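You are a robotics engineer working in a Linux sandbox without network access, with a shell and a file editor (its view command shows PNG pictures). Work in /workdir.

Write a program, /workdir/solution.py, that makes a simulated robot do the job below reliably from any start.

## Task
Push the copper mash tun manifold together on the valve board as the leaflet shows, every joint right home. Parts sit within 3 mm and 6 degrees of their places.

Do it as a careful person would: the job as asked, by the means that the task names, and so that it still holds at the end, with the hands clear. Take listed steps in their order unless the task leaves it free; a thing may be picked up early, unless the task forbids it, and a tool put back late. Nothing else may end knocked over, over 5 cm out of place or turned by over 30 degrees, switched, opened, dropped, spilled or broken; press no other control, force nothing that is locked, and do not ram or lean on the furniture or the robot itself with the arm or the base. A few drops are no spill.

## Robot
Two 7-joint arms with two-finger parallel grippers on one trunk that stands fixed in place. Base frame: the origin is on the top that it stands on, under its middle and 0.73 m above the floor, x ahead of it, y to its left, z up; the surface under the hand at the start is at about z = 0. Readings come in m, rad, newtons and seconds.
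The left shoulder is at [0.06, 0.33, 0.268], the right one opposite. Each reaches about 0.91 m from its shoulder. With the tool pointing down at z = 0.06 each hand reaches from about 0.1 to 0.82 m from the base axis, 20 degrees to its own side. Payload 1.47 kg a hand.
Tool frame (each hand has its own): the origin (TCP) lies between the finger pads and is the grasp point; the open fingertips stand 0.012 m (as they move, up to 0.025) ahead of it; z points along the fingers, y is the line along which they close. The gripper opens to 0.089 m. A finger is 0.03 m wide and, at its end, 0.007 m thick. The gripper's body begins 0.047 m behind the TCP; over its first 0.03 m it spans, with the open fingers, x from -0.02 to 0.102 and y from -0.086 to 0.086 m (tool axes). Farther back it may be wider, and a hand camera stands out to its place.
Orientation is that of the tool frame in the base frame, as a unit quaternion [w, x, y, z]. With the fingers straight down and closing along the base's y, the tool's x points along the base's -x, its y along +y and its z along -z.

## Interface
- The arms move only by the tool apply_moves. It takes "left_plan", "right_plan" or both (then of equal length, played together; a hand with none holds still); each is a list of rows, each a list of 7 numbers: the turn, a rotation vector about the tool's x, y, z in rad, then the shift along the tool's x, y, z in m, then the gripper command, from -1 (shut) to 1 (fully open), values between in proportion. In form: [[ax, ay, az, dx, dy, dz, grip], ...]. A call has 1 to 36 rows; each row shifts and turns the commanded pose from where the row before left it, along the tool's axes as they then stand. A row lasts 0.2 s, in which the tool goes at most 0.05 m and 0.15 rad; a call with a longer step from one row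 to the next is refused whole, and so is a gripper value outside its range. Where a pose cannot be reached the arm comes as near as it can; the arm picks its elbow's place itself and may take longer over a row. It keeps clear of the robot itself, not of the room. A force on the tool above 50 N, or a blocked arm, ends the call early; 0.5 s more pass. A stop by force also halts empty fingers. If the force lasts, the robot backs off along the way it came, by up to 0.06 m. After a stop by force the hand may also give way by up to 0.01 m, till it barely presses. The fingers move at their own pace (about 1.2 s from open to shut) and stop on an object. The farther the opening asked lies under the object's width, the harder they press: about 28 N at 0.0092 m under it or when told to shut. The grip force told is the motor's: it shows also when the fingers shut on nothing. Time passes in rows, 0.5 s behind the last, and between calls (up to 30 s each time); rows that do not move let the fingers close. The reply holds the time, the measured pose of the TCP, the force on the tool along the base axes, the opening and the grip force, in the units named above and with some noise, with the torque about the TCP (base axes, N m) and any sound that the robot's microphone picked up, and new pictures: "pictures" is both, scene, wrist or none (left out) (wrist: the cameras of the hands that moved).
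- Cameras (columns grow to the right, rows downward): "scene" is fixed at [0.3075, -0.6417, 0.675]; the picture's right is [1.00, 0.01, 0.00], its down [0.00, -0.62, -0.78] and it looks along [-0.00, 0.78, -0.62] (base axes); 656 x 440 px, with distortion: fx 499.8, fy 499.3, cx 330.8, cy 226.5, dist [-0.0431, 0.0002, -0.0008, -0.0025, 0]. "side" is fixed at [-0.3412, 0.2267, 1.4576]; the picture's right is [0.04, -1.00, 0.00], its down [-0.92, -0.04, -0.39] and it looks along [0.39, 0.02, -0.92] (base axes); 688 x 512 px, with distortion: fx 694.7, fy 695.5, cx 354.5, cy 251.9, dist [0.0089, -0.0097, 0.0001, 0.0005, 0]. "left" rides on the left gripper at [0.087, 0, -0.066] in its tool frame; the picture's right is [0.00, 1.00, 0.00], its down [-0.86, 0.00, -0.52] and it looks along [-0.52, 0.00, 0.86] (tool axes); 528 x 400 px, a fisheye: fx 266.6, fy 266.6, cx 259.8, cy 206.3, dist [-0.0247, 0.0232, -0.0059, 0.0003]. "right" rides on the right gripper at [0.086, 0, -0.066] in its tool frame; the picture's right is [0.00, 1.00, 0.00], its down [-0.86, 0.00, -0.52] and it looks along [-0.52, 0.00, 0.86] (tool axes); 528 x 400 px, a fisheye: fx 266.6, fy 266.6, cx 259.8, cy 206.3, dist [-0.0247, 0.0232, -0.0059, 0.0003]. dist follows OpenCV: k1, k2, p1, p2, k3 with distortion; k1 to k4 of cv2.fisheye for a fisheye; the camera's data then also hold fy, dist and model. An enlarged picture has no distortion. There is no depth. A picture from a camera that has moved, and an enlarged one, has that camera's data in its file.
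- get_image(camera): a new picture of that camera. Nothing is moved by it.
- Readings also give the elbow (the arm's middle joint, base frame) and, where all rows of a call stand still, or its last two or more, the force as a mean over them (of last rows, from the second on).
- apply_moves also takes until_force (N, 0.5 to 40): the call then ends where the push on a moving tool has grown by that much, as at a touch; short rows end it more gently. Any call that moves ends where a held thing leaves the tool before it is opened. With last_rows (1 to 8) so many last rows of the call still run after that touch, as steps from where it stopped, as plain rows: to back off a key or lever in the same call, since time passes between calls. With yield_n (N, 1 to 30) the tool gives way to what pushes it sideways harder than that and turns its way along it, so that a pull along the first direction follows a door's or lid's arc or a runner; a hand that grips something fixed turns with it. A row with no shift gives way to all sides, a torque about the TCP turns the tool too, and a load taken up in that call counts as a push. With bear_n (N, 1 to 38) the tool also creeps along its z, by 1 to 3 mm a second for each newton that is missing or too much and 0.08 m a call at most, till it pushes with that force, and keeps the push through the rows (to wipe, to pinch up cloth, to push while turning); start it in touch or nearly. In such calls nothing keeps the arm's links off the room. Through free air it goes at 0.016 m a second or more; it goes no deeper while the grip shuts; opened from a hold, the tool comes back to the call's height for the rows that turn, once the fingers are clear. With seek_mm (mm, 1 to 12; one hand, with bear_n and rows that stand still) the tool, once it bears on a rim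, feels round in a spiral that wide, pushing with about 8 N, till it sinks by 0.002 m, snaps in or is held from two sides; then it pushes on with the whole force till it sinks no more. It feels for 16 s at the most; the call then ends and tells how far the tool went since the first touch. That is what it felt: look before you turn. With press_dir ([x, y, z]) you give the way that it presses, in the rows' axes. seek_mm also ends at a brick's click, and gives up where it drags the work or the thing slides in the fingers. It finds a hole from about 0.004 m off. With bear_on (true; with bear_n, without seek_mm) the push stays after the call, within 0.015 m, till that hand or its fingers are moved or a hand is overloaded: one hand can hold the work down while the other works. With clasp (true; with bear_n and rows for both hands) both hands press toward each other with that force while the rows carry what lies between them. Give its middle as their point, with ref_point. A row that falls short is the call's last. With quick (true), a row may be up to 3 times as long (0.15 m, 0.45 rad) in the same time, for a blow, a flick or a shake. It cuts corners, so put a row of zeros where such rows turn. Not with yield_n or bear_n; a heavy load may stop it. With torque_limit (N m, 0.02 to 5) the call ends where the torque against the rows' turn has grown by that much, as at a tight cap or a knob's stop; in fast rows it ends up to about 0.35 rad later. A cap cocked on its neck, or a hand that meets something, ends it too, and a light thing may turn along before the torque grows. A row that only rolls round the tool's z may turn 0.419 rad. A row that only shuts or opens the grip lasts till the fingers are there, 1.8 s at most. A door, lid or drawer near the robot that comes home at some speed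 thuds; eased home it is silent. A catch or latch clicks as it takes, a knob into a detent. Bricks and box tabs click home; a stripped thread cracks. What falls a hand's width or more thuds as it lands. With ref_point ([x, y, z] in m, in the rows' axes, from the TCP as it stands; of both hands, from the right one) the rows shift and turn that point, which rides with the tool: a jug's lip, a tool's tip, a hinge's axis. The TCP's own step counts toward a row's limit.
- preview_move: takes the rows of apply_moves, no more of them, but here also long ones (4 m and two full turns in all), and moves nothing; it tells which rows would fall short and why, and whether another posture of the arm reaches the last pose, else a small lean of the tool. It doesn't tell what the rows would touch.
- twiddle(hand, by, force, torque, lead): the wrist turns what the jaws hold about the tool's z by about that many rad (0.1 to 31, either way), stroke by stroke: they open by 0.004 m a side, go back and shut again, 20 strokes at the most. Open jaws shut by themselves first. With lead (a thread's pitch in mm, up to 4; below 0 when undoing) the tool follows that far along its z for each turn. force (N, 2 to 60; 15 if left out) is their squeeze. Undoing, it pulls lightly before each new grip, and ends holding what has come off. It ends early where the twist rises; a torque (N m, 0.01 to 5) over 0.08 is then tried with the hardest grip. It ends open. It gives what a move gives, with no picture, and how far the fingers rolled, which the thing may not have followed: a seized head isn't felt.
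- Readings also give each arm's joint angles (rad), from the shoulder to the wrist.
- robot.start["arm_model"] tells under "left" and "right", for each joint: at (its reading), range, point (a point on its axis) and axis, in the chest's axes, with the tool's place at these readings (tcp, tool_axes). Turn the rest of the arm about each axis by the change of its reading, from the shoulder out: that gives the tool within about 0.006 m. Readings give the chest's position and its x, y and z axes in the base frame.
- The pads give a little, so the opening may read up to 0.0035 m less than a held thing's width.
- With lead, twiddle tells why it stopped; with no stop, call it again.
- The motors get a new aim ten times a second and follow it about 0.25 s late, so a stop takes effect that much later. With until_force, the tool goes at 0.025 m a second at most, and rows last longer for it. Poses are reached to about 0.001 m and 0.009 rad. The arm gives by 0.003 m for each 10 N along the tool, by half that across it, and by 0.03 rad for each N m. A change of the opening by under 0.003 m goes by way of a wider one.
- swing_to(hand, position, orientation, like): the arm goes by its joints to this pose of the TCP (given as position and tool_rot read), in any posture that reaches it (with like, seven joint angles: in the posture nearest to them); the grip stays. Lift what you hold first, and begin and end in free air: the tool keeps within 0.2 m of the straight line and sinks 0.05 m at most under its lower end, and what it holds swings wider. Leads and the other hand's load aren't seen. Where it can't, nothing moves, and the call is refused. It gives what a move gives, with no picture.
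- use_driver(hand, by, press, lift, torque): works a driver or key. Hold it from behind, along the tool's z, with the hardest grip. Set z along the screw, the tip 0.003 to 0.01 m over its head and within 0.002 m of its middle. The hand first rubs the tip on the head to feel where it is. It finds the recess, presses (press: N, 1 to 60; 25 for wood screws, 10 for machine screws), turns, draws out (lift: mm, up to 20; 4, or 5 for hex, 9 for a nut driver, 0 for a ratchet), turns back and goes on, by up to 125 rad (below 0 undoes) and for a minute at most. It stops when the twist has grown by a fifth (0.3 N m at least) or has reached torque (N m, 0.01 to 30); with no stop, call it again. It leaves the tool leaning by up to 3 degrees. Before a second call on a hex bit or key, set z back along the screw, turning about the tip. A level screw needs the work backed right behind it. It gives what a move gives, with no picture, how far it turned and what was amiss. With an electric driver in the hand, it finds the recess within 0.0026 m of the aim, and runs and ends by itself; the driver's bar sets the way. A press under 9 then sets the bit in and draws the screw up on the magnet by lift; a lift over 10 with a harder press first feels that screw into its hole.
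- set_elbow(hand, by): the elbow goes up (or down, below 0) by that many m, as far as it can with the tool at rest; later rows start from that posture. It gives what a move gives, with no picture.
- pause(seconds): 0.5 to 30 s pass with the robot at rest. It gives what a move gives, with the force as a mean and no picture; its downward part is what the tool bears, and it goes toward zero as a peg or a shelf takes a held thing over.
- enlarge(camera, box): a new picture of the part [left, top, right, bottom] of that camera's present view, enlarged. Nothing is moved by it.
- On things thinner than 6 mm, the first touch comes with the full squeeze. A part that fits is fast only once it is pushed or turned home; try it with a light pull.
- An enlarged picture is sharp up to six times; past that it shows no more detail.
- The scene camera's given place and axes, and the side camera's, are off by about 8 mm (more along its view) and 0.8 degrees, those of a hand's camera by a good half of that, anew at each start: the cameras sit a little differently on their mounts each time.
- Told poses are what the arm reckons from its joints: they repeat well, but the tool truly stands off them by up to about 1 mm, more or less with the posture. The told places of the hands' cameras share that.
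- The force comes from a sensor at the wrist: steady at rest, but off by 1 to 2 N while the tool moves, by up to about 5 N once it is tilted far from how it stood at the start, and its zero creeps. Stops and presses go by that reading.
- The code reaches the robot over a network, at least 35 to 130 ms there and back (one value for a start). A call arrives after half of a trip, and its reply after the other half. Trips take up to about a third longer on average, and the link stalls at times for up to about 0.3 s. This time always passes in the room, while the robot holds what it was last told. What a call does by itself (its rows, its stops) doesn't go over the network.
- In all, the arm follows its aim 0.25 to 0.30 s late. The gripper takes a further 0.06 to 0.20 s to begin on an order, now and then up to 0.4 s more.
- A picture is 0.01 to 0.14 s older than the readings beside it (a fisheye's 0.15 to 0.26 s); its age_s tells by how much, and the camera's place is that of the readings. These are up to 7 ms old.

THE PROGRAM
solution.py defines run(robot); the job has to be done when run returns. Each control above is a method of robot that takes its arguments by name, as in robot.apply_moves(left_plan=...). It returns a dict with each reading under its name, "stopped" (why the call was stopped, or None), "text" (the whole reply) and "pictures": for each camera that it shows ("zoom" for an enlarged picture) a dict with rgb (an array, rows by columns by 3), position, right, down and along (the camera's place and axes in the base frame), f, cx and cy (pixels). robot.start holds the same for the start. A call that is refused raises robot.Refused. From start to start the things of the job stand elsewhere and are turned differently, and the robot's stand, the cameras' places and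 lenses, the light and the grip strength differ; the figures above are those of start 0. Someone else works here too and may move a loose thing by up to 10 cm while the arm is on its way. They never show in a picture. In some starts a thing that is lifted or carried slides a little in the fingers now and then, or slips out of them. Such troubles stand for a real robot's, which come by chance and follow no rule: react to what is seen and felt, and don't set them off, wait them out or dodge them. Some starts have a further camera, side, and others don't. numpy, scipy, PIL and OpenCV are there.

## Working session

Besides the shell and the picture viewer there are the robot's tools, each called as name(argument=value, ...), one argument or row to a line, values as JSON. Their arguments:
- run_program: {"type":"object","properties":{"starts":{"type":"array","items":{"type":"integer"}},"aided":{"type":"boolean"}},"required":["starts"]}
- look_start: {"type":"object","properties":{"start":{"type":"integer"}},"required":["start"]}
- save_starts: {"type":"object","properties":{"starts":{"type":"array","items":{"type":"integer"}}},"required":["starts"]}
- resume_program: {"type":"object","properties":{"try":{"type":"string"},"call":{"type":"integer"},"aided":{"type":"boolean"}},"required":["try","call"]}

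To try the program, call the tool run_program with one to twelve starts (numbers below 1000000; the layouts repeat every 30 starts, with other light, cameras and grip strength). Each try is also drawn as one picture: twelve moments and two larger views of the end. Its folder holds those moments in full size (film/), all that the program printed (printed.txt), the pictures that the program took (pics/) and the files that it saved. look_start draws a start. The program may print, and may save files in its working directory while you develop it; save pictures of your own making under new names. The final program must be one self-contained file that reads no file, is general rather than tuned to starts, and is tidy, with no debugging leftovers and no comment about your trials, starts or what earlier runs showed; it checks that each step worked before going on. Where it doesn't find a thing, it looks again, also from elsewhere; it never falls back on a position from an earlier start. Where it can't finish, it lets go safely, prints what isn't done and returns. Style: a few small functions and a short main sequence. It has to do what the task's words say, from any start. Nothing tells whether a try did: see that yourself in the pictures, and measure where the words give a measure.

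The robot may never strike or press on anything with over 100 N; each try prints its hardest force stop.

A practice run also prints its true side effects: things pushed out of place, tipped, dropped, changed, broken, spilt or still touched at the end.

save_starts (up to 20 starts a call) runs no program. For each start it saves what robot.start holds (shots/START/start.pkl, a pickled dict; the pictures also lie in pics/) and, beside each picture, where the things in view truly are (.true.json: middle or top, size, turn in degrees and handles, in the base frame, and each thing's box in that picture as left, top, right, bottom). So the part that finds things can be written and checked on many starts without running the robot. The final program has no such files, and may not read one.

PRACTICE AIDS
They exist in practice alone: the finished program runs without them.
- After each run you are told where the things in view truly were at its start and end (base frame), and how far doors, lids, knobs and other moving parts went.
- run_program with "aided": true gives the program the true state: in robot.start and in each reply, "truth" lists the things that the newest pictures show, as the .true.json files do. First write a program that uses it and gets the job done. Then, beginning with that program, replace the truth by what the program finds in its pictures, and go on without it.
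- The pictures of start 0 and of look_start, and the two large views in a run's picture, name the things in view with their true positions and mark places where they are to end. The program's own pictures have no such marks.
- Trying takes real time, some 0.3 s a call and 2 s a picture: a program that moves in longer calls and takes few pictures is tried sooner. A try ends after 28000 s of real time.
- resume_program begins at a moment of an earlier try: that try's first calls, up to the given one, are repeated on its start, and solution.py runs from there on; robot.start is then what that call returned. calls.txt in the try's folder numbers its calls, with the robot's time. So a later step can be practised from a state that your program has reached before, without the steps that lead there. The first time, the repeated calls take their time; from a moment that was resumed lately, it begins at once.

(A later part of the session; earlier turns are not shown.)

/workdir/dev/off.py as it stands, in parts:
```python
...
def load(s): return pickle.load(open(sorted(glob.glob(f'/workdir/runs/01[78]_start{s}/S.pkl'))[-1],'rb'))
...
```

View /tmp/m.png

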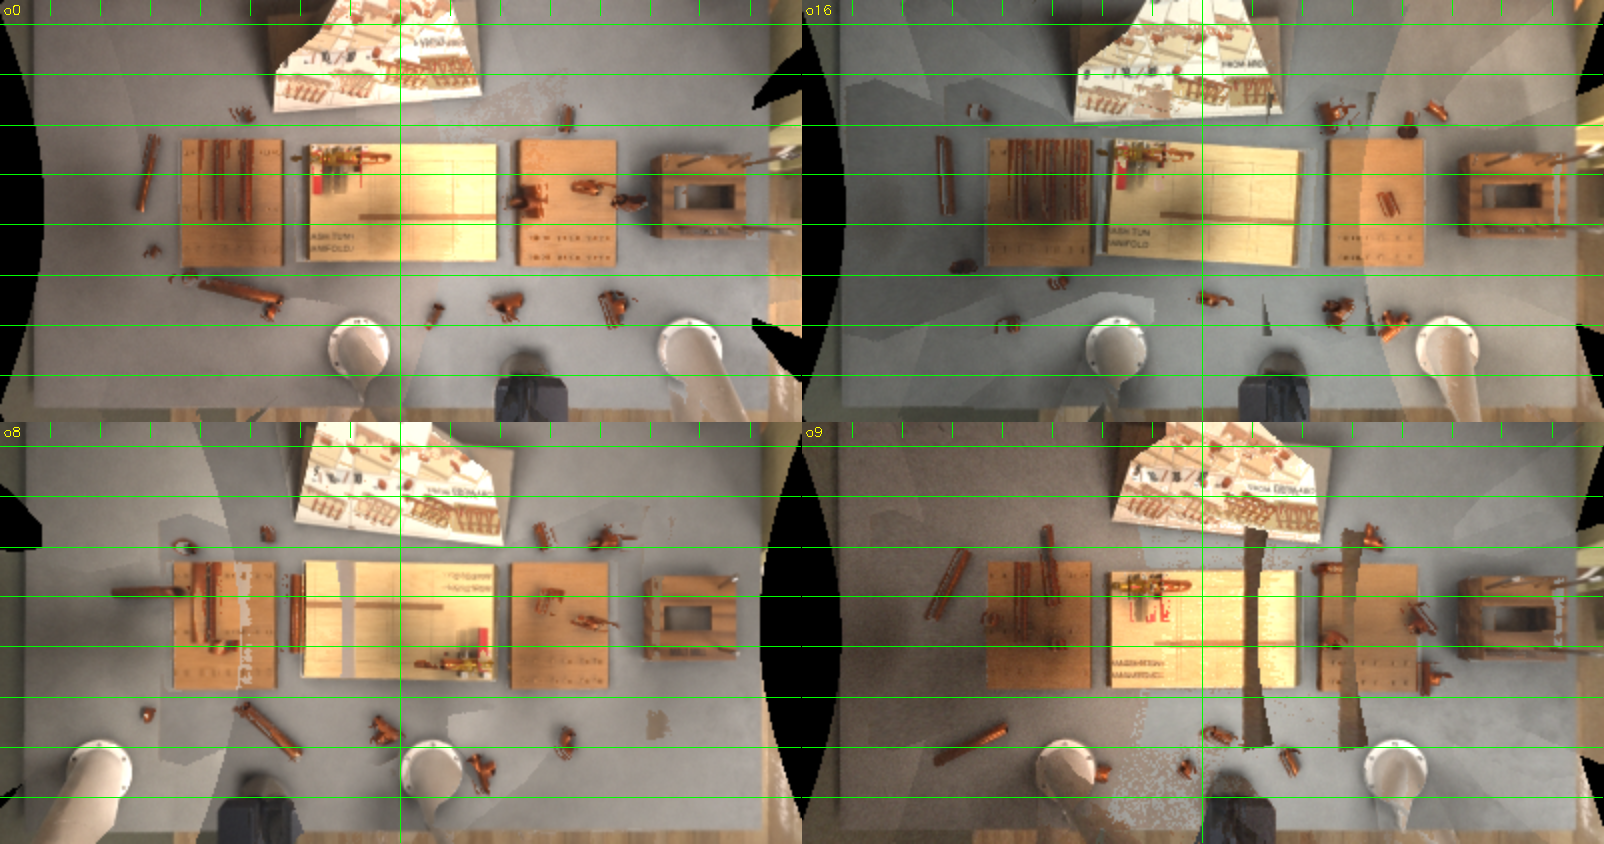

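```bash
cd /workdir && ls -la . src dev
```

```text
.:
total 48
drwxr-xr-x  8 agent agent  4096 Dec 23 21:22 .
drwxr-xr-x 22 root  root   4096 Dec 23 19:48 ..
drwxr-xr-x  2 agent agent  4096 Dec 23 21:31 dev
drwxr-xr-x  2 agent agent  4096 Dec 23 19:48 pics
drwxr-xr-x 21 agent agent  4096 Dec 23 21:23 runs
drwxr-xr-x 22 agent agent  4096 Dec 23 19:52 shots
-rw-r--r--  1 agent agent 11192 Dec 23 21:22 solution.py
drwxr-xr-x  2 agent agent  4096 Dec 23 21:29 src
drwxr-xr-x  3 agent agent  4096 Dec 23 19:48 start0

dev:
total 116
drwxr-xr-x 2 agent agent 4096 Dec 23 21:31 .
drwxr-xr-x 8 agent agent 4096 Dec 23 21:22 ..
-rw-r--r-- 1 agent agent 2187 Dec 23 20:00 ba.py
-rw-r--r-- 1 agent agent 2340 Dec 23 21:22 c1.py
-rw-r--r-- 1 agent agent  184 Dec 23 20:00 corr0L.npy
-rw-r--r-- 1 agent agent 1355 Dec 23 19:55 e1.py
-rw-r--r-- 1 agent agent 1946 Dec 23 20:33 e10.py
-rw-r--r-- 1 agent agent 2253 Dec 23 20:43 e11.py
-rw-r--r-- 1 agent agent  520 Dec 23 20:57 e12.py
-rw-r--r-- 1 agent agent 1050 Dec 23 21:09 e13.py
-rw-r--r-- 1 agent agent 1812 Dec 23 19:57 e2.py
-rw-r--r-- 1 agent agent  967 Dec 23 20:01 e3.py
-rw-r--r-- 1 agent agent  391 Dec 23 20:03 e4.py
-rw-r--r-- 1 agent agent  895 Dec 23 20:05 e5.py
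-rw-r--r-- 1 agent agent 1071 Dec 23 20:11 e6.py
-rw-r--r-- 1 agent agent 1058 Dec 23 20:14 e7.py
-rw-r--r-- 1 agent agent 1141 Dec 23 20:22 e8.py
-rw-r--r-- 1 agent agent 3740 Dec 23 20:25 e9.py
-rw-r--r-- 1 agent agent 1533 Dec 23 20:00 geo.py
-rw-r--r-- 1 agent agent 1884 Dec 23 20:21 kin.py
-rw-r--r-- 1 agent agent 2936 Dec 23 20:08 lib0.py
-rw-r--r-- 1 agent agent 3340 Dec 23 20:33 lib1.py
-rw-r--r-- 1 agent agent  642 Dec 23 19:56 mont.py
-rw-r--r-- 1 agent agent  911 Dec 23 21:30 off.py
-rw-r--r-- 1 agent agent  166 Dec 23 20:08 sh.sh
-rw-r--r-- 1 agent agent  807 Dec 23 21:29 t1.py
-rw-r--r-- 1 agent agent  804 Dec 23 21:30 t2.py
-rw-r--r-- 1 agent agent  973 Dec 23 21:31 t3.py
-rw-r--r-- 1 agent agent  227 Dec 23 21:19 truth.py

src:
total 44
drwxr-xr-x 2 agent agent 4096 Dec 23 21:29 .
drwxr-xr-x 8 agent agent 4096 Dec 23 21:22 ..
-rw-r--r-- 1 agent agent  429 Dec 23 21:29 00_head.py
-rw-r--r-- 1 agent agent 1232 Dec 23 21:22 10_geometry.py
-rw-r--r-- 1 agent agent 2643 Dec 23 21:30 15_shapes.py
-rw-r--r-- 1 agent agent 4946 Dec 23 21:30 20_camera.py
-rw-r--r-- 1 agent agent 6994 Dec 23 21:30 30_fit.py
-rw-r--r-- 1 agent agent 5944 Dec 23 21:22 40_arm.py
```

```bash
cd /workdir && cat src/00* src/10* src/15* src/20*
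```

```text
"""Assemble the copper mash tun manifold on its valve board, in the leaflet's order."""
from functools import cached_property

import cv2
import numpy as np
from numpy.linalg import inv, norm
from scipy.spatial.transform import Rotation

FULL_OPENING = 0.089
PIPE, SOCKET, WAIST = 0.011, 0.0135, 0.0124     # outer radii
REACH = 0.031                                   # from a fitting's middle to its mouths
BOARD_TOP = 0.0175

# ---------------------------------------------------------------- geometry

def turn(vector):
    """Rotation matrix of a rotation vector."""
    return cv2.Rodrigues(np.asarray(vector, float))[0]


def angles(rotation):
    """Rotation vector of a rotation matrix."""
    return Rotation.from_matrix(rotation).as_rotvec()


def pose(place=(0, 0, 0), rotation=np.eye(3)):
    T = np.eye(4)
    T[:3, :3], T[:3, 3] = rotation, place
    return T


def flat(x=0.0, y=0.0, z=0.0, yaw=0.0):
    return pose((x, y, z), turn((0, 0, yaw)))


def hand_pose(place, heading, lean=0.0):
    """Fingers down, closing level, camera toward the heading; a positive lean lifts the camera."""
    return pose(place, turn((0, 0, heading)) @ turn((np.pi, 0, 0)) @ turn((0, lean, 0)))


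def shifted(T, by):
    return pose(T[:3, 3] + by, T[:3, :3])


def placed(T, points):
    return np.asarray(points, float) @ T[:3, :3].T + T[:3, 3]


def heading_of(T):
    return np.arctan2(T[1, 0], T[0, 0])


def apart(A, B):
    return norm(A[:3, 3] - B[:3, 3])


def unit(vectors):
    return vectors / (norm(vectors, axis=-1, keepdims=True) + 1e-12)


def grid(*ranges):
    return np.stack(np.meshgrid(*ranges, indexing='ij'), -1).reshape(-1, len(ranges))

# ---------------------------------------------------------------- shapes
# A shape is a list of convex solids, each given by its corner points. A part's x axis points
# toward the joint that it is pushed onto; the board's points along the main line to the valve.

def tube(start, end, radius, end_radius=None):
    start, end = np.array(start, float), np.array(end, float)
    side = unit(np.cross(end - start, (0, 0, 1)))
    around = np.linspace(0, 2 * np.pi, 24, endpoint=False)
    ring = np.outer(np.cos(around), side) + np.outer(np.sin(around), (0, 0, 1))
    return np.vstack([start + radius * ring, end + (end_radius or radius) * ring])


def block(xs, ys, zs):
    return grid(xs, ys, zs).astype(float)


def socket(direction):
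    return tube(0.0145 * np.array(direction), REACH * np.array(direction), SOCKET)


BEND = [(0.0145 * (1 - np.sin(a)), 0.0145 * (1 - np.cos(a)), 0) for a in np.linspace(0, np.pi / 2, 5)]
SHAPES = {
    'tee': [socket((1, 0, 0)), socket((-1, 0, 0)), socket((0, 1, 0)),
            tube((-0.015, 0, 0), (0.015, 0, 0), WAIST), tube((0, 0, 0), (0, 0.015, 0), WAIST)],
    'elbow': [socket((1, 0, 0)), socket((0, 1, 0))] + [tube(a, b, WAIST) for a, b in zip(BEND, BEND[1:])],
    'short pipe': [tube((-0.023, 0, 0), (0.023, 0, 0), PIPE)],
    'drilled pipe': [tube((-0.075, 0, 0), (0.075, 0, 0), PIPE)],
    'stop end': [np.vstack([tube((-0.008, 0, 0), (0.011, 0, 0), SOCKET), tube((-0.011, 0, 0), (0, 0, 0), 0.012)])],
    'board': [block((-0.249, 0.1398), (-0.0318, 0.191), (-1e-4, 0))],
    'stub': [tube((-0.0185, 0, 0), (0.0185, 0, 0), PIPE)],
}


class Thing:
    def __init__(self, kind, T):
        self.kind, self.T = kind, T

    def solids(self):
        return [placed(self.T, solid) for solid in SHAPES[self.kind]]


def fingertip(opening):
    """How far the fingertips stand ahead of the TCP."""
    return 0.025 - 0.013 * (max(opening - 0.018, 0) / 0.071) ** 2


def hand_solids(opening):
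    """Fingers, knuckles and body in the tool's frame."""
    y, z = opening / 2, fingertip(opening)
    finger = np.vstack([block((-0.015, 0.015), (y, y + 0.007), (z,)),
                        block((-0.015, 0.015), (y, y + 0.013), (z - 0.015, z - 0.05))])
    knuckle = np.vstack([block((-0.014, 0.014), (y - 0.004, y + 0.02), (z - 0.045,)),
                         block((-0.01, 0.01), (0.02, y + 0.042), (-0.055, -0.075)),
                         block((-0.01, 0.01), (0.02, 0.055), (-0.105,))])
    body = np.vstack([block((-0.021, 0.021), (-0.05, 0.05), (-0.062,)), block((-0.036, 0.036), (-0.05, 0.05), (-0.11,))])
    return [finger, finger * (1, -1, 1), knuckle, knuckle * (1, -1, 1), body]

# ---------------------------------------------------------------- pictures

class View:
    """One picture with its camera's geometry, corrected by how the camera truly sits on its mount."""

    def __init__(self, picture, mount, hand=()):
        axes = np.column_stack([picture['right'], picture['down'], picture['along']])
        self.told = pose(picture['position'], Rotation.from_matrix(axes).as_matrix())
        self.rgb, self.focal, self.hand = picture['rgb'], picture['f'], list(hand)
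        self.middle = np.array([picture['cx'], picture['cy']])
        self.bend = np.r_[picture['dist'][::-1], 1] if picture.get('model') == 'fisheye' else None
        self.correct(mount)

    def correct(self, mount):
        T = self.told @ pose(mount[:3], turn(mount[3:]))
        self.eye, self.axes = T[:3, 3], T[:3, :3]

    def pixels(self, points):
        seen = (points - self.eye) @ self.axes
        if self.bend is None:
            return self.middle + self.focal * seen[..., :2] / np.maximum(seen[..., 2:], 1e-3)
        angle = np.arctan2(norm(seen[..., :2], axis=-1, keepdims=True), seen[..., 2:])
        return self.middle + self.focal * unit(seen[..., :2]) * angle * np.polyval(self.bend, angle ** 2)

    def sample(self, image, points, outside=0):
        """The image's values at a 2-D array of points in space."""
        return cv2.remap(image, self.pixels(points).astype(np.float32), None, cv2.INTER_LINEAR,
                         borderValue=(outside,) * 4)

    @cached_property
    def logs(self):
        return np.log(np.maximum(cv2.GaussianBlur(self.rgb.astype(np.float32), (0, 0), 0.9) - 10, 4))

    @cached_property
    def redness(self):
        """log(red / green): highest on copper, middling on wood, lowest on the table; blind to shadows."""
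        return self.logs[..., 0] - self.logs[..., 1]

    @cached_property
    def brightness(self):
        return cv2.GaussianBlur(self.rgb[..., 1].astype(np.float32), (0, 0), 0.6) / 200

    @cached_property
    def blind(self):
        """Mask of the pixels that tell nothing: the hand's own fingers and the picture's rim."""
        dark = cv2.dilate((self.rgb.max(2) < 4).astype(np.uint8), np.ones((15, 15), np.uint8))
        fingers = cv2.dilate(self.cover(self.hand), np.ones((7, 7), np.uint8))
        return np.pad((fingers | dark * (self.bend is not None))[4:-4, 4:-4], 4, constant_values=1)

    def cover(self, solids):
        """Mask of the pixels that the solids cover."""
        mask = np.zeros(self.rgb.shape[:2], np.uint8)
        for solid in solids:
            hull = cv2.convexHull(np.clip(16 * self.pixels(solid), -1e5, 1e5).astype(np.int32))
            cv2.fillConvexPoly(mask, hull, 1, shift=4)
        return mask

    def outline(self, solids, others, spacing):
        """Points on the silhouette of the solids that no solid hides, with their outward image normals."""
        points, normals = [], []
        for solid in solids:
            corners = solid[cv2.convexHull(self.pixels(solid).astype(np.float32), returnPoints=False).ravel()]
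            sides = np.roll(corners, -1, 0) - corners
            ends = np.cumsum(norm(sides, axis=1))
            along = np.arange(spacing / 2, ends[-1], spacing)
            side = np.searchsorted(ends, along)
            points.append(corners[side] + sides[side] + unit(sides[side]) * (along - ends[side])[:, None])
            tangent = self.pixels(points[-1] + 1e-4 * unit(sides[side])) - self.pixels(points[-1])
            normals.append(unit(tangent)[:, ::-1] * (1, -1))
        points, normals = np.vstack(points), np.vstack(normals)
        x, y = np.round(self.pixels(points) + 2.5 * normals).astype(int).T
        hidden = self.cover(solids + others) | self.blind
        free = hidden[np.clip(y, 0, len(hidden) - 1), np.clip(x, 0, hidden.shape[1] - 1)] == 0
        return points[free], normals[free]

    def edges(self, image, points, normals, reach):
        """Across each outline point the steepest outward fall of the image: its pixel and its height."""
        scale = self.focal / norm(points.mean(0) - self.eye)
        stride = max(1.0, 0.0003 * scale)
        count = int(max(2, reach * scale / stride)) + 2
        offsets = np.arange(-count, count + 1) * stride
        spots = self.pixels(points)[:, None] + normals[:, None] * offsets[:, None]
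        profile = cv2.remap(image, spots.astype(np.float32), None, cv2.INTER_LINEAR, borderMode=cv2.BORDER_REPLICATE)
        fall = profile[:, :-2] - profile[:, 2:]
        near = 1 - 0.5 * (offsets[2:-2] / offsets[-1]) ** 2
        rows, best = np.arange(len(fall)), np.argmax(np.minimum(fall[:, 1:-1], 0.2) * near + 0.2 * fall[:, 1:-1], 1) + 1
        before, top, after = fall[rows, best - 1], fall[rows, best], fall[rows, best + 1]
        fine = np.clip(0.5 * (after - before) / np.maximum(2 * top - before - after, 1e-6), -1, 1)
        return spots[rows, best + 1] + normals * (fine * stride)[:, None], top
```

```bash
cd /workdir && cat src/30* src/40* dev/c1.py dev/off.py dev/truth.py
```

```text
# ---------------------------------------------------------------- fitting shapes to pictures

PLANAR, SPATIAL = (1e-2, 1e-2, 1e-6, 1e-6, 1e-6, 1e-1), (1e-2, 1e-2, 3e-3, 3e-2, 3e-2, 1e-1)


def nudged(T, change):
    return pose(T[:3, 3] + change[:3], turn(change[3:6]) @ T[:3, :3])


def refine(thing, views, freedom, others=(), reaches=(4, 3, 2, 1.2, 0.8), mount=None):
    """Slide a thing onto the edges in the views, and the camera's mount too where one is given.

    Tells for each view how many metres of the outline lie on an edge, and how many are in sight.
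    """
    board = thing.kind == 'board'
    spacing, others = 0.005 if board else 0.0012, [solid for other in others for solid in other.solids()]
    slack = np.r_[freedom, () if mount is None else (1e-2,) * 3 + (2e-2,) * 3]
    for reach in np.array(reaches) / 1000:
        slopes, misses, heights, owner = [np.zeros((0, len(slack)))], [()], [()], [()]
        for number, view in enumerate(views):
            points, normals = view.outline(thing.solids(), others, spacing)
            if board:
                facing = np.sum((view.pixels(points - (0, 0, 0.005)) - view.pixels(points)) * normals, 1) < 0
                points, normals = points[facing], normals[facing]
            if len(points) < 5:
                continue
            found, height = view.edges(view.brightness if board else view.redness, points, normals, reach)
            metric = normals * norm(points - view.eye, axis=1, keepdims=True) / view.focal
            motions = [np.broadcast_to(axis, points.shape) for axis in np.eye(3)]
            motions += [np.cross(axis, points - thing.T[:3, 3]) for axis in np.eye(3)]
            motions += [-axis for axis in view.axes.T] + [np.cross(points - view.eye, axis) for axis in view.axes.T]
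            here = view.pixels(points)
            slopes.append(np.column_stack([np.sum((view.pixels(points + 1e-5 * motion) - here) * metric, 1) / 1e-5
                                           for motion in motions[:len(slack)]]))
            misses.append(np.sum((found - here) * metric, 1))
            heights.append(np.clip((height - 0.02) / 0.06, 0, 1))
            owner.append([number] * len(points))
        J, miss, height, owner = (np.concatenate(each) for each in (slopes, misses, heights, owner))
        change = np.zeros(len(slack))
        for width in (1, 0.5, 0.25):
            weight = height / (1 + ((miss - J @ change) / (width * reach)) ** 2) ** 2 / 1e-6
            change = np.linalg.solve(J.T * weight @ J + np.diag(slack ** -2), J.T * weight @ miss)
        thing.T = nudged(thing.T, change)
        if mount is not None:
            mount += change[6:]
            for view in views:
                view.correct(mount)
    good = height * np.exp(-((miss - J @ change) / 0.0007) ** 2)
    return spacing * np.array([[good[owner == i].sum(), np.sum(owner == i)] for i in range(len(views))])


def plane(middle, half_x, half_y, cell):
    """A level sheet of points round a middle; rows run along x."""
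    xs, ys = (np.arange(-round(half / cell), round(half / cell) + 1) * cell for half in (half_x, half_y))
    return (grid(xs, ys, [0]) + middle).reshape(len(xs), len(ys), 3)


def disc(width):
    return cv2.getStructuringElement(cv2.MORPH_ELLIPSE, (int(width) // 2 * 2 + 1,) * 2)


def colours(view, sheet):
    """Redness and yellowness on a sheet of points, both counted from the table's grey, and where they are known."""
    logs, known = view.sample(view.logs, sheet), view.sample(view.blind, sheet, 1) == 0
    red, yellow = logs[..., 0] - logs[..., 1], logs[..., 1] - logs[..., 2]
    grey = known & (yellow <= np.percentile(yellow[known], 35)) if known.any() else ~known
    return red - np.median(red[grey]), yellow - np.median(yellow[grey]), known


def copper(view, sheet, cell):
    """From 1 where a small red thing stands out from its ground to -1 where none does; 0 where hidden."""
    red, known = view.sample(view.redness, sheet), view.sample(view.blind, sheet, 1) == 0
    red = cv2.morphologyEx(red * known, cv2.MORPH_CLOSE, disc(0.005 / cell))
    ground = cv2.morphologyEx(red, cv2.MORPH_OPEN, disc(0.044 / cell), borderType=cv2.BORDER_REPLICATE)
    return np.clip((red - ground - 0.16) / 0.05, -1, 1) * known


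def search(kind, rotations, views, maps, sheet):
    """For each rotation the place on the sheet where the shape's silhouette matches the maps best."""
    middle, cell = sheet.mean((0, 1)), sheet[1, 0, 0] - sheet[0, 0, 0]
    half = int(1.2 * max(norm(solid, axis=1).max() for solid in SHAPES[kind]) / cell) + 3
    results = []
    for R in rotations:
        solids, total = [solid @ R.T for solid in SHAPES[kind]], 0
        for view, evidence in zip(views, maps):
            ray, stencil = middle - view.eye, np.zeros((2 * half + 1,) * 2, np.float32)
            for solid in solids:
                corners = (solid[:, :2] - np.outer(solid[:, 2], ray[:2] / ray[2])) / cell + half
                cv2.fillConvexPoly(stencil, cv2.convexHull((16 * corners[:, ::-1]).astype(np.int32)), 1, shift=4)
            total += cv2.filter2D(evidence, -1, 2 * stencil - cv2.dilate(stencil, disc(5)), borderType=cv2.BORDER_CONSTANT)
        best = np.unravel_index(total.argmax(), total.shape)
        results.append((total[best] * cell ** 2, Thing(kind, pose(sheet[best], R))))
    return sorted(results, key=lambda result: -result[0])


def find_board(views):
    """The pale yellow board; its red valve handle tells which way round it lies."""
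    sheet = plane((0.33, 0, BOARD_TOP), 0.33, 0.75, 0.005)
    seen = [colours(view, sheet) for view in views]
    wood = sum(np.where((yellow > 0.15) & (red < 0.24), 1, -1) * known for red, yellow, known in seen)
    spins = [turn((0, 0, yaw)) for yaw in np.radians(np.arange(0, 180, 3))]
    score, board = search('board', spins, views[:1], [np.clip(wood, -1, 1).astype(np.float32)], sheet)[0]
    if score < 0.04:
        return None
    handle = plane((0.084, 0.03, 0.04), 0.02, 0.03, 0.004)
    ways = [board.T, board.T @ flat(*2 * SHAPES['board'][0].mean(0)[:2], 0, np.pi)]
    board.T = max(ways, key=lambda T: max(np.percentile(view.sample(view.redness, placed(T, handle)), 90) for view in views))
    return board


def copper_spots(view, reach=0.23):
    """Middles and lengths of the small copper-coloured patches on the table under the camera."""
    sheet = plane((0.33, view.eye[1], 0.017), 0.37, reach + 0.1, 0.002)
    red = colours(view, sheet)[0]
    mask = cv2.morphologyEx((copper(view, sheet, 0.002) > 0).astype(np.uint8), cv2.MORPH_OPEN, disc(5))
    count, labels = cv2.connectedComponents(mask)
    spots = []
    for patch in (labels == i for i in range(1, count)):
        low, high = sheet[patch].min(0), sheet[patch].max(0)
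        if patch.sum() > 60 and np.percentile(red[patch], 80) > 0.42 and abs((low + high)[1] / 2 - view.eye[1]) < reach:
            spots.append(((low + high) / 2, (high - low).max(), patch.sum(), np.percentile(red[patch], 80)))
    return spots

# ---------------------------------------------------------------- arms

class Trouble(Exception):
    """A step did not work; the caller looks again and tries another way."""


class Arm:
    """One arm: its kinematics, its last readings, its motions and its hand camera."""

    def __init__(self, robot, name):
        model, chest = robot.start['arm_model'][name], np.array(robot.start['chest position'])
        self.robot, self.name, self.mount, self.grip = robot, name, np.zeros(6), 1.0
        self.rest, self.limits = np.array(model['at']), np.array(model['range'])
        self.pivots, self.spindles = np.array(model['point']) + chest, np.array(model['axis'])
        self.tool = pose(np.array(model['tcp']) + chest, np.array(model['tool_axes']).T)
        self.base = self.pivots[0]
        self.read(robot.start)
        self.aim = self.now
        self.lens = inv(self.now) @ View(robot.start['pictures'][name], self.mount).told

    def read(self, reply):
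        w, x, y, z = reply[self.name + '_tool_rot']
        self.now = pose(reply[self.name + '_position'], Rotation.from_quat([x, y, z, w]).as_matrix())
        self.joints = np.array(reply[self.name + '_joint angles'])
        self.force, self.gap = np.array(reply[self.name + '_ft_force']), reply[self.name + '_finger_gap']
        return reply

    def forward(self, joints):
        R, t = np.eye(3), np.zeros(3)
        pivots, spindles = np.empty((7, 3)), np.empty((7, 3))
        for i in range(7):
            pivots[i], spindles[i] = R @ self.pivots[i] + t, R @ self.spindles[i]
            R = R @ turn(self.spindles[i] * (joints[i] - self.rest[i]))
            t = pivots[i] - R @ self.pivots[i]
        return pose(t, R) @ self.tool, pivots, spindles

    def solve(self, T, joints, spare=0.12):
        """Joint angles for a pose, near the given ones and with the same swivel; None if out of reach."""
        joints = np.array(joints, float)
        for _ in range(25):
            now, pivots, spindles = self.forward(joints)
            twist = cv2.Rodrigues(T[:3, :3] @ now[:3, :3].T)[0].ravel()
            miss = np.r_[T[:3, 3] - now[:3, 3], 0.3 * twist]
            if np.abs(miss).max() < 5e-4:
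                joints[6] = (joints[6] + np.pi) % (2 * np.pi) - np.pi
                room = np.minimum(joints - self.limits[:, 0], self.limits[:, 1] - joints)
                return joints if room.min() > 0.04 and room[6] > spare and joints[3] > 0.75 else None
            J = np.vstack([np.cross(spindles, now[:3, 3] - pivots).T, 0.3 * spindles.T])
            J[:, 2] = 0
            step = J.T @ np.linalg.solve(J @ J.T + 1e-4 * np.eye(6), miss)
            joints += step / max(1, np.abs(step).max() / 0.5)
        return None

    def posture(self, *poses, spare=0.12):
        """An elbow-up posture for the first pose from which the others are reached too, or None."""
        wrist = placed(poses[0], (0, 0, -0.25)) - self.base
        if not 0.1 < norm(wrist) < 0.8:
            return None
        azimuth, sense = np.arctan2(wrist[1], wrist[0]), np.sign(self.spindles[0, 2])
        for swivel in (0, 0.6, -0.6):
            roll = (sense * (azimuth - heading_of(poses[0])) + np.pi) % (2 * np.pi) - np.pi
            path = [np.array([sense * azimuth, 0.3, swivel, 2.1, 0, 0.7, roll])]
            for T in poses:
                joints = self.solve(T, path[-1], spare)
                if joints is None or (len(path) > 1 and np.abs(joints - path[-1]).max() > 1.2):
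                    break
                path.append(joints)
            else:
                return path[1]
        return None

    def rows(self, poses, step):
        rows, last = [], self.aim
        for T in poses:
            twist, shift = angles(last[:3, :3].T @ T[:3, :3]), last[:3, :3].T @ (T[:3, 3] - last[:3, 3])
            count = int(max(1, np.ceil(norm(shift) / step), np.ceil(norm(twist) / min(0.14, 40 * step))))
            rows += [[*(twist / count), *(turn(twist * i / count).T @ shift / count), self.grip]
                     for i in range(count)]
            last = T
        return np.array(rows).tolist()

    def move(self, *poses, step=0.035, **options):
        """Straight moves through the poses. Tells whether a touch ended them early."""
        rows, start = self.rows(poses, step), self.aim
        for i in range(0, len(rows), 36):
            reply = self.read(self.robot.apply_moves(**{self.name + '_plan': rows[i:i + 36]}, **options))
            if reply['stopped']:
                break
        self.aim = poses[-1]
        if reply['stopped'] and 'commanded pose now lies on' in reply['stopped']:
            way = unit(poses[-1][:3, 3] - start[:3, 3])
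            self.aim = shifted(start, way * ((self.now[:3, 3] - start[:3, 3]) @ way))
        elif reply['stopped']:
            self.aim = self.now
        return bool(reply['stopped'])

    def swing(self, T, joints):
        x, y, z, w = Rotation.from_matrix(T[:3, :3]).as_quat()
        reply = self.read(self.robot.swing_to(hand=self.name, position=T[:3, 3].tolist(),
                                              orientation=[w, x, y, z], like=joints.tolist()))
        self.aim = self.now if reply['stopped'] else T
        return not reply['stopped']

    def jaws(self, width):
        self.grip = float(np.clip(2 * width / FULL_OPENING - 1, -1, 1))
        self.move(self.aim)

    def look(self):
        return View(self.robot.get_image(camera=self.name)['pictures'][self.name], self.mount)

    def zoom(self, view, point, size):
        """An enlargement of the present view, about so many metres wide around a point."""
        half = np.clip(0.5 * size * view.focal / norm(point - view.eye), 44, 199)
        middle = np.clip(view.pixels(point), half, np.array(view.rgb.shape[1::-1]) - half)
        box = np.r_[middle - half, middle + half].astype(int).tolist()
        return View(self.robot.enlarge(camera=self.name, box=box)['pictures']['zoom'], self.mount)

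import pickle,time
def log(*a):
    with open('log.txt','a') as f: print(*a,file=f)
S=[]
def things(r):
    t=r.get('truth') or []
    return t.get('things',t) if isinstance(t,dict) else t
def station(arm,eye,heading,lean):
    T=hand_pose((0,0,0),heading,lean); T=shifted(T,np.array(eye)-(T@arm.lens)[:3,3]); q=arm.posture(T)
    if q is None: log('no posture',arm.name,eye,heading); return False
    try: arm.swing(T,q)
    except arm.robot.Refused as e: log('refused',e,arm.name,eye,heading,q.round(2),arm.joints.round(2)); return False
    return True
def keep(arm,tag,r,**k):
    S.append(dict(tag=tag,hand=arm.name,now=arm.now,gap=arm.gap,pic=list(r['pictures'].values())[0],truth=things(r),**k))
def run(robot):
    t0=time.time()
    arms=[Arm(robot,n) for n in ('left','right')]
    b=[t for t in things(robot.start) if t['name']=='valve board'][0]; Yb=b['centre'][1]
    for a in arms:
        a.move(shifted(a.aim,[0,0,max(0,0.34-a.aim[2,3])])); s=np.sign(a.base[1])
        station(a,(0.36,0.42*s,0.45),0,0)
    for a in arms:
        s=np.sign(a.base[1])
        station(a,(0.32,0.16*s,0.45),-s*np.pi/2,0.27); keep(a,'first',robot.get_image(camera=a.name))
        yc=s*min(0.3,max(-0.1,s*Yb))
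        for k,h in enumerate((-1.9,-0.7,0.5,1.7)):
            h=h+np.arctan2(yc-a.base[1],0.27); d=np.array([np.cos(h),np.sin(h),0])
            T=np.array([0.33,yc,0.30 if k%2 else 0.24])+0.06*d
            if station(a,T,h,0.2): keep(a,'cal',robot.get_image(camera=a.name))
        for dy in (-0.5,-0.3,-0.1,0.1,0.3,0.5)[::int(s)]:
            y=Yb+dy
            if y*s<0: continue
            if not station(a,(0.33,y,0.40),np.sign(y-a.base[1])*np.pi/2,0.27): continue
            r=robot.get_image(camera=a.name); keep(a,'survey',r); v=View(r['pictures'][a.name],a.mount)
            for t in things(r):
                c=np.array(t['centre'])
                if t['name']!='valve board' and abs(c[1]-y)<0.21:
                    half=np.clip(0.5*(0.22 if 'dri' in t['name'] else 0.12)*v.focal/norm(c-v.eye),44,199)
                    m=np.clip(v.pixels(c),half,np.array([528,400])-half)
                    keep(a,'zoom',robot.enlarge(camera=a.name,box=np.r_[m-half,m+half].astype(int).tolist()),of=t)
        station(a,(0.36,0.42*s,0.45),0,0)
    pickle.dump(S,open('S.pkl','wb')); log('real',time.time()-t0,t0,time.time())
import glob,pickle,sys,os,time
for f in sorted(glob.glob('/workdir/src/[0-8]*.py')): exec(compile(open(f).read(),f,'exec'))
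np.set_printoptions(precision=4,suppress=True,linewidth=170)
def load(s): return pickle.load(open(sorted(glob.glob(f'/workdir/runs/01[78]_start{s}/S.pkl'))[-1],'rb'))
sys.path.insert(0,'/workdir/dev')
from truth import truth
def view(d,m): 
    T=d['now'] if 'now' in d else pose(d['p'],d['R'])
    return View(d['pic'],m,[placed(T,s) for s in hand_solids(d['gap'])])
def boardT(s):
    b=[t for t in truth(s) if t['name']=='valve board'][0]; y=np.radians(b['yaw']+180); T=flat(*b['centre'][:2],BOARD_TOP,y)
    return T@flat(0.0546,-0.0796)
def calib(s,S,h,tags=('first','cal','survey')):
    m=np.zeros(6); V=[view(d,m) for d in S if d['hand']==h and d['tag'] in tags]
    b=Thing('board',boardT(s)); q=refine(b,V,PLANAR,reaches=(12,10,8,6,4,3,2,2,1.5,1.5),mount=m)
    return m,b,V,q
import json,glob,numpy as np
def truth(s):
    T={}
    for f in glob.glob(f'/workdir/shots/{s}/pics/*.true.json'):
        for t in json.load(open(f))['things']: T[(t['name'],tuple(t['centre']))]=t
    return list(T.values())
```

```bash
cd /workdir && ls runs runs/003_start0/pics | head -80; cat dev/e13.py dev/mont.py dev/sh.sh; python3 -c "
import json,glob
for f in sorted(glob.glob('shots/0/pics/*.true.json'))[:1]:
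    print(f); print(json.dumps(json.load(open(f)))[:1500])"
```

```text
runs:
002_start0
003_start0
004_start0
005_start0
006_start0
007_start0
008_start4
009_start4
010_start4
011_start0
012_start5
013_start5
014_start5
015_start5
016_start5
017_start0
017_start16
017_start8
017_start9

runs/003_start0/pics:
000_left.json
000_left.png
000_right.json
000_right.png
000_scene.json
000_scene.png
000_side.json
000_side.png
003_left.json
003_left.png
004_zoom.json
004_zoom.png
005_zoom.json
005_zoom.png
010_left.json
010_left.png
011_zoom.json
011_zoom.png
015_left.json
015_left.png
018_zoom.json
018_zoom.png
019_zoom.json
019_zoom.png
023_zoom.json
023_zoom.png
026_zoom.json
026_zoom.png
027_zoom.json
027_zoom.png
030_right.json
030_right.png
031_zoom.json
031_zoom.png
033_zoom.json
033_zoom.png
def path(L,E,way,side=1,step=0.0012,**k):
    "way: (u,v,z mm, yaw deg) of the mouth centre; u=+y, v=+x"
    rows=[]; p0,R0=L.cp,L.cR
    for u,v,z,a in way:
        R=down(90+a*side); M=E+np.array([v*side,u,z])*1e-3
        p=M-R@np.array([0.031,0.00875,0.014]); rows+=L.rows(p,R,step,0.05,p0,R0); p0,R0=p,R
    r=L.play(rows,**k); L.cp,L.cR=p0,R0
    m=L.p+L.R@np.array([0.031,0.00875,0.014])-E
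    return r,np.round(m[[1,0,2]]*1e3,1)
def run(robot):
    L=mk(robot,'left'); L.cR=down(90)
    E=np.array([0.4108,0.3108-0.0605,0.0306])
    for al,u1,dz in ((20,-1.2,0.2),(12,-0.8,0)):
      for dx,du,side in ((0,0,1),(1.5,0,1),(-1.5,0,1),(0,0.8,1),(0,-0.8,1),(0,0,-1)):
        e=E+np.array([dx,du,dz])*1e-3
        path(L,e,[(-9,3,0.5,al)],side,0.004)
        r,m=path(L,e,[(u1-2,3,0,al),(u1,2.5,0,al),(u1,-2,0,al),(2,-2,0,al*0.6),(5,-1,0,0),(8,0,0,0)],side)
        log(al,u1,dz,'|',dx,du,side,'mouth',m,L.F); show(snap(L,'x'))
        path(L,e,[(-4,0,0,0)],side,0.002);r=snap(L,'x'); t=near(r,'short pipe',E); E[1]=t['centre'][1]-0.023; show(r)
import sys,cv2,numpy as np,glob
# usage: mont.py out cols size files...
out=sys.argv[1]; cols=int(sys.argv[2]); S=int(sys.argv[3]); fs=sys.argv[4:]
ims=[]
for f in fs:
    i=cv2.imread(f); k=S/max(i.shape[:2]); i=cv2.resize(i,None,fx=k,fy=k,interpolation=cv2.INTER_AREA if k<1 else cv2.INTER_CUBIC)
    ims.append((f,i))
H=max(i.shape[0] for f,i in ims); W=max(i.shape[1] for f,i in ims)
rows=(len(ims)+cols-1)//cols
M=np.zeros((rows*H,cols*W,3),np.uint8)
for n,(f,i) in enumerate(ims):
    y,x=n//cols*H,n%cols*W; M[y:y+i.shape[0],x:x+i.shape[1]]=i
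    cv2.putText(M,f.split('/')[-1][:-4],(x+3,y+14),0,0.45,(0,255,255),1)
cv2.imwrite(out,M)
d=$(ls -d /workdir/runs/* | tail -1); sed 's/stop None//; s/deg \[[^]]*\]//; s/  */ /g' $d/log.txt | cut -c1-${1:-200} | tr '\n' '~' | sed 's/~ M/ M/g' | tr '~' '\n'
shots/0/pics/000_left.true.json
{"time_s": 0.0, "things": [{"name": "valve board", "centre": [0.346, 0.245, 0.028], "size": [0.39, 0.224, 0.057], "yaw": -90.0, "tilt": 0, "foot_top_z": [0.0, 0.057], "box": [4, 30, 226, 185]}, {"name": "drilled pipe", "centre": [0.402, 0.748, 0.011], "size": [0.022, 0.15, 0.022], "yaw": 76.0, "tilt": 0, "foot_top_z": [0.0, 0.022], "box": [373, 97, 428, 186]}, {"name": "stop end", "centre": [0.515, 0.548, 0.014], "size": [0.027, 0.022, 0.027], "yaw": -62.0, "tilt": 0, "foot_top_z": [0.0, 0.027], "box": [276, 193, 294, 212]}, {"name": "drilled pipe", "centre": [0.388, 0.605, 0.02], "size": [0.022, 0.15, 0.022], "yaw": -90.0, "tilt": 4, "foot_top_z": [0.008, 0.032], "box": [310, 82, 341, 180]}, {"name": "stop end", "centre": [0.133, 0.502, 0.014], "size": [0.027, 0.022, 0.027], "yaw": -32.0, "tilt": 0, "foot_top_z": [0.0, 0.027], "box": [245, -43, 268, -23]}, {"name": "drilled pipe", "centre": [0.388, 0.553, 0.02], "size": [0.022, 0.15, 0.022], "yaw": -90.0, "tilt": 4, "foot_top_z": [0.008, 0.032], "box": [280, 81, 303, 179]}, {"name": "stop end", "centre": [0.25, 0.733, 0.014], "size": [0.027, 0.022, 0.027], "yaw": 50.0, "tilt": 0, "foot_top_z": [0.0, 0.027], "box": [392, 42, 418, 67]}, {"name": "drilled pipe", "centre": [0.173, 0.55, 0.011], "size": [0.022, 0.15, 0.022], "yaw": 167.0, "tilt": 94, "foot_top_z": [-0.001, 0.023], "box": [235, -25, 345, 14]}, {"name": "stop end", "centre": [0.204, 0.661, 0.014], "size": [0.027, 0.022, 0.027], "yaw": 33.0, "tilt": 0, "foot_top_z":
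```

View /workdir/start0/pics/000_scene.png

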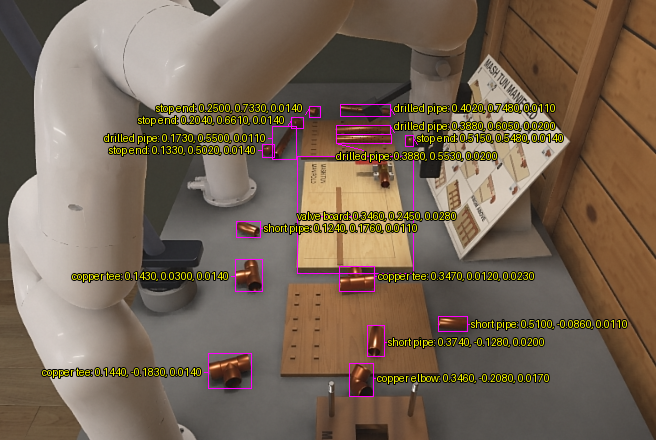

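```bash
cd /workdir && python3 dev/mont.py /tmp/m.png 4 400 runs/003_start0/pics/0{04,05,11,18,19,23,26,27,31,33}_zoom.png; ls runs/002_start0/pics
```

```text
000_left.json
000_left.png
000_right.json
000_right.png
000_scene.json
000_scene.png
000_side.json
000_side.png
001_zoom.json
001_zoom.png
002_zoom.json
002_zoom.png
003_zoom.json
003_zoom.png
004_zoom.json
004_zoom.png
005_zoom.json
005_zoom.png
006_zoom.json
006_zoom.png
007_zoom.json
007_zoom.png
008_zoom.json
008_zoom.png
```

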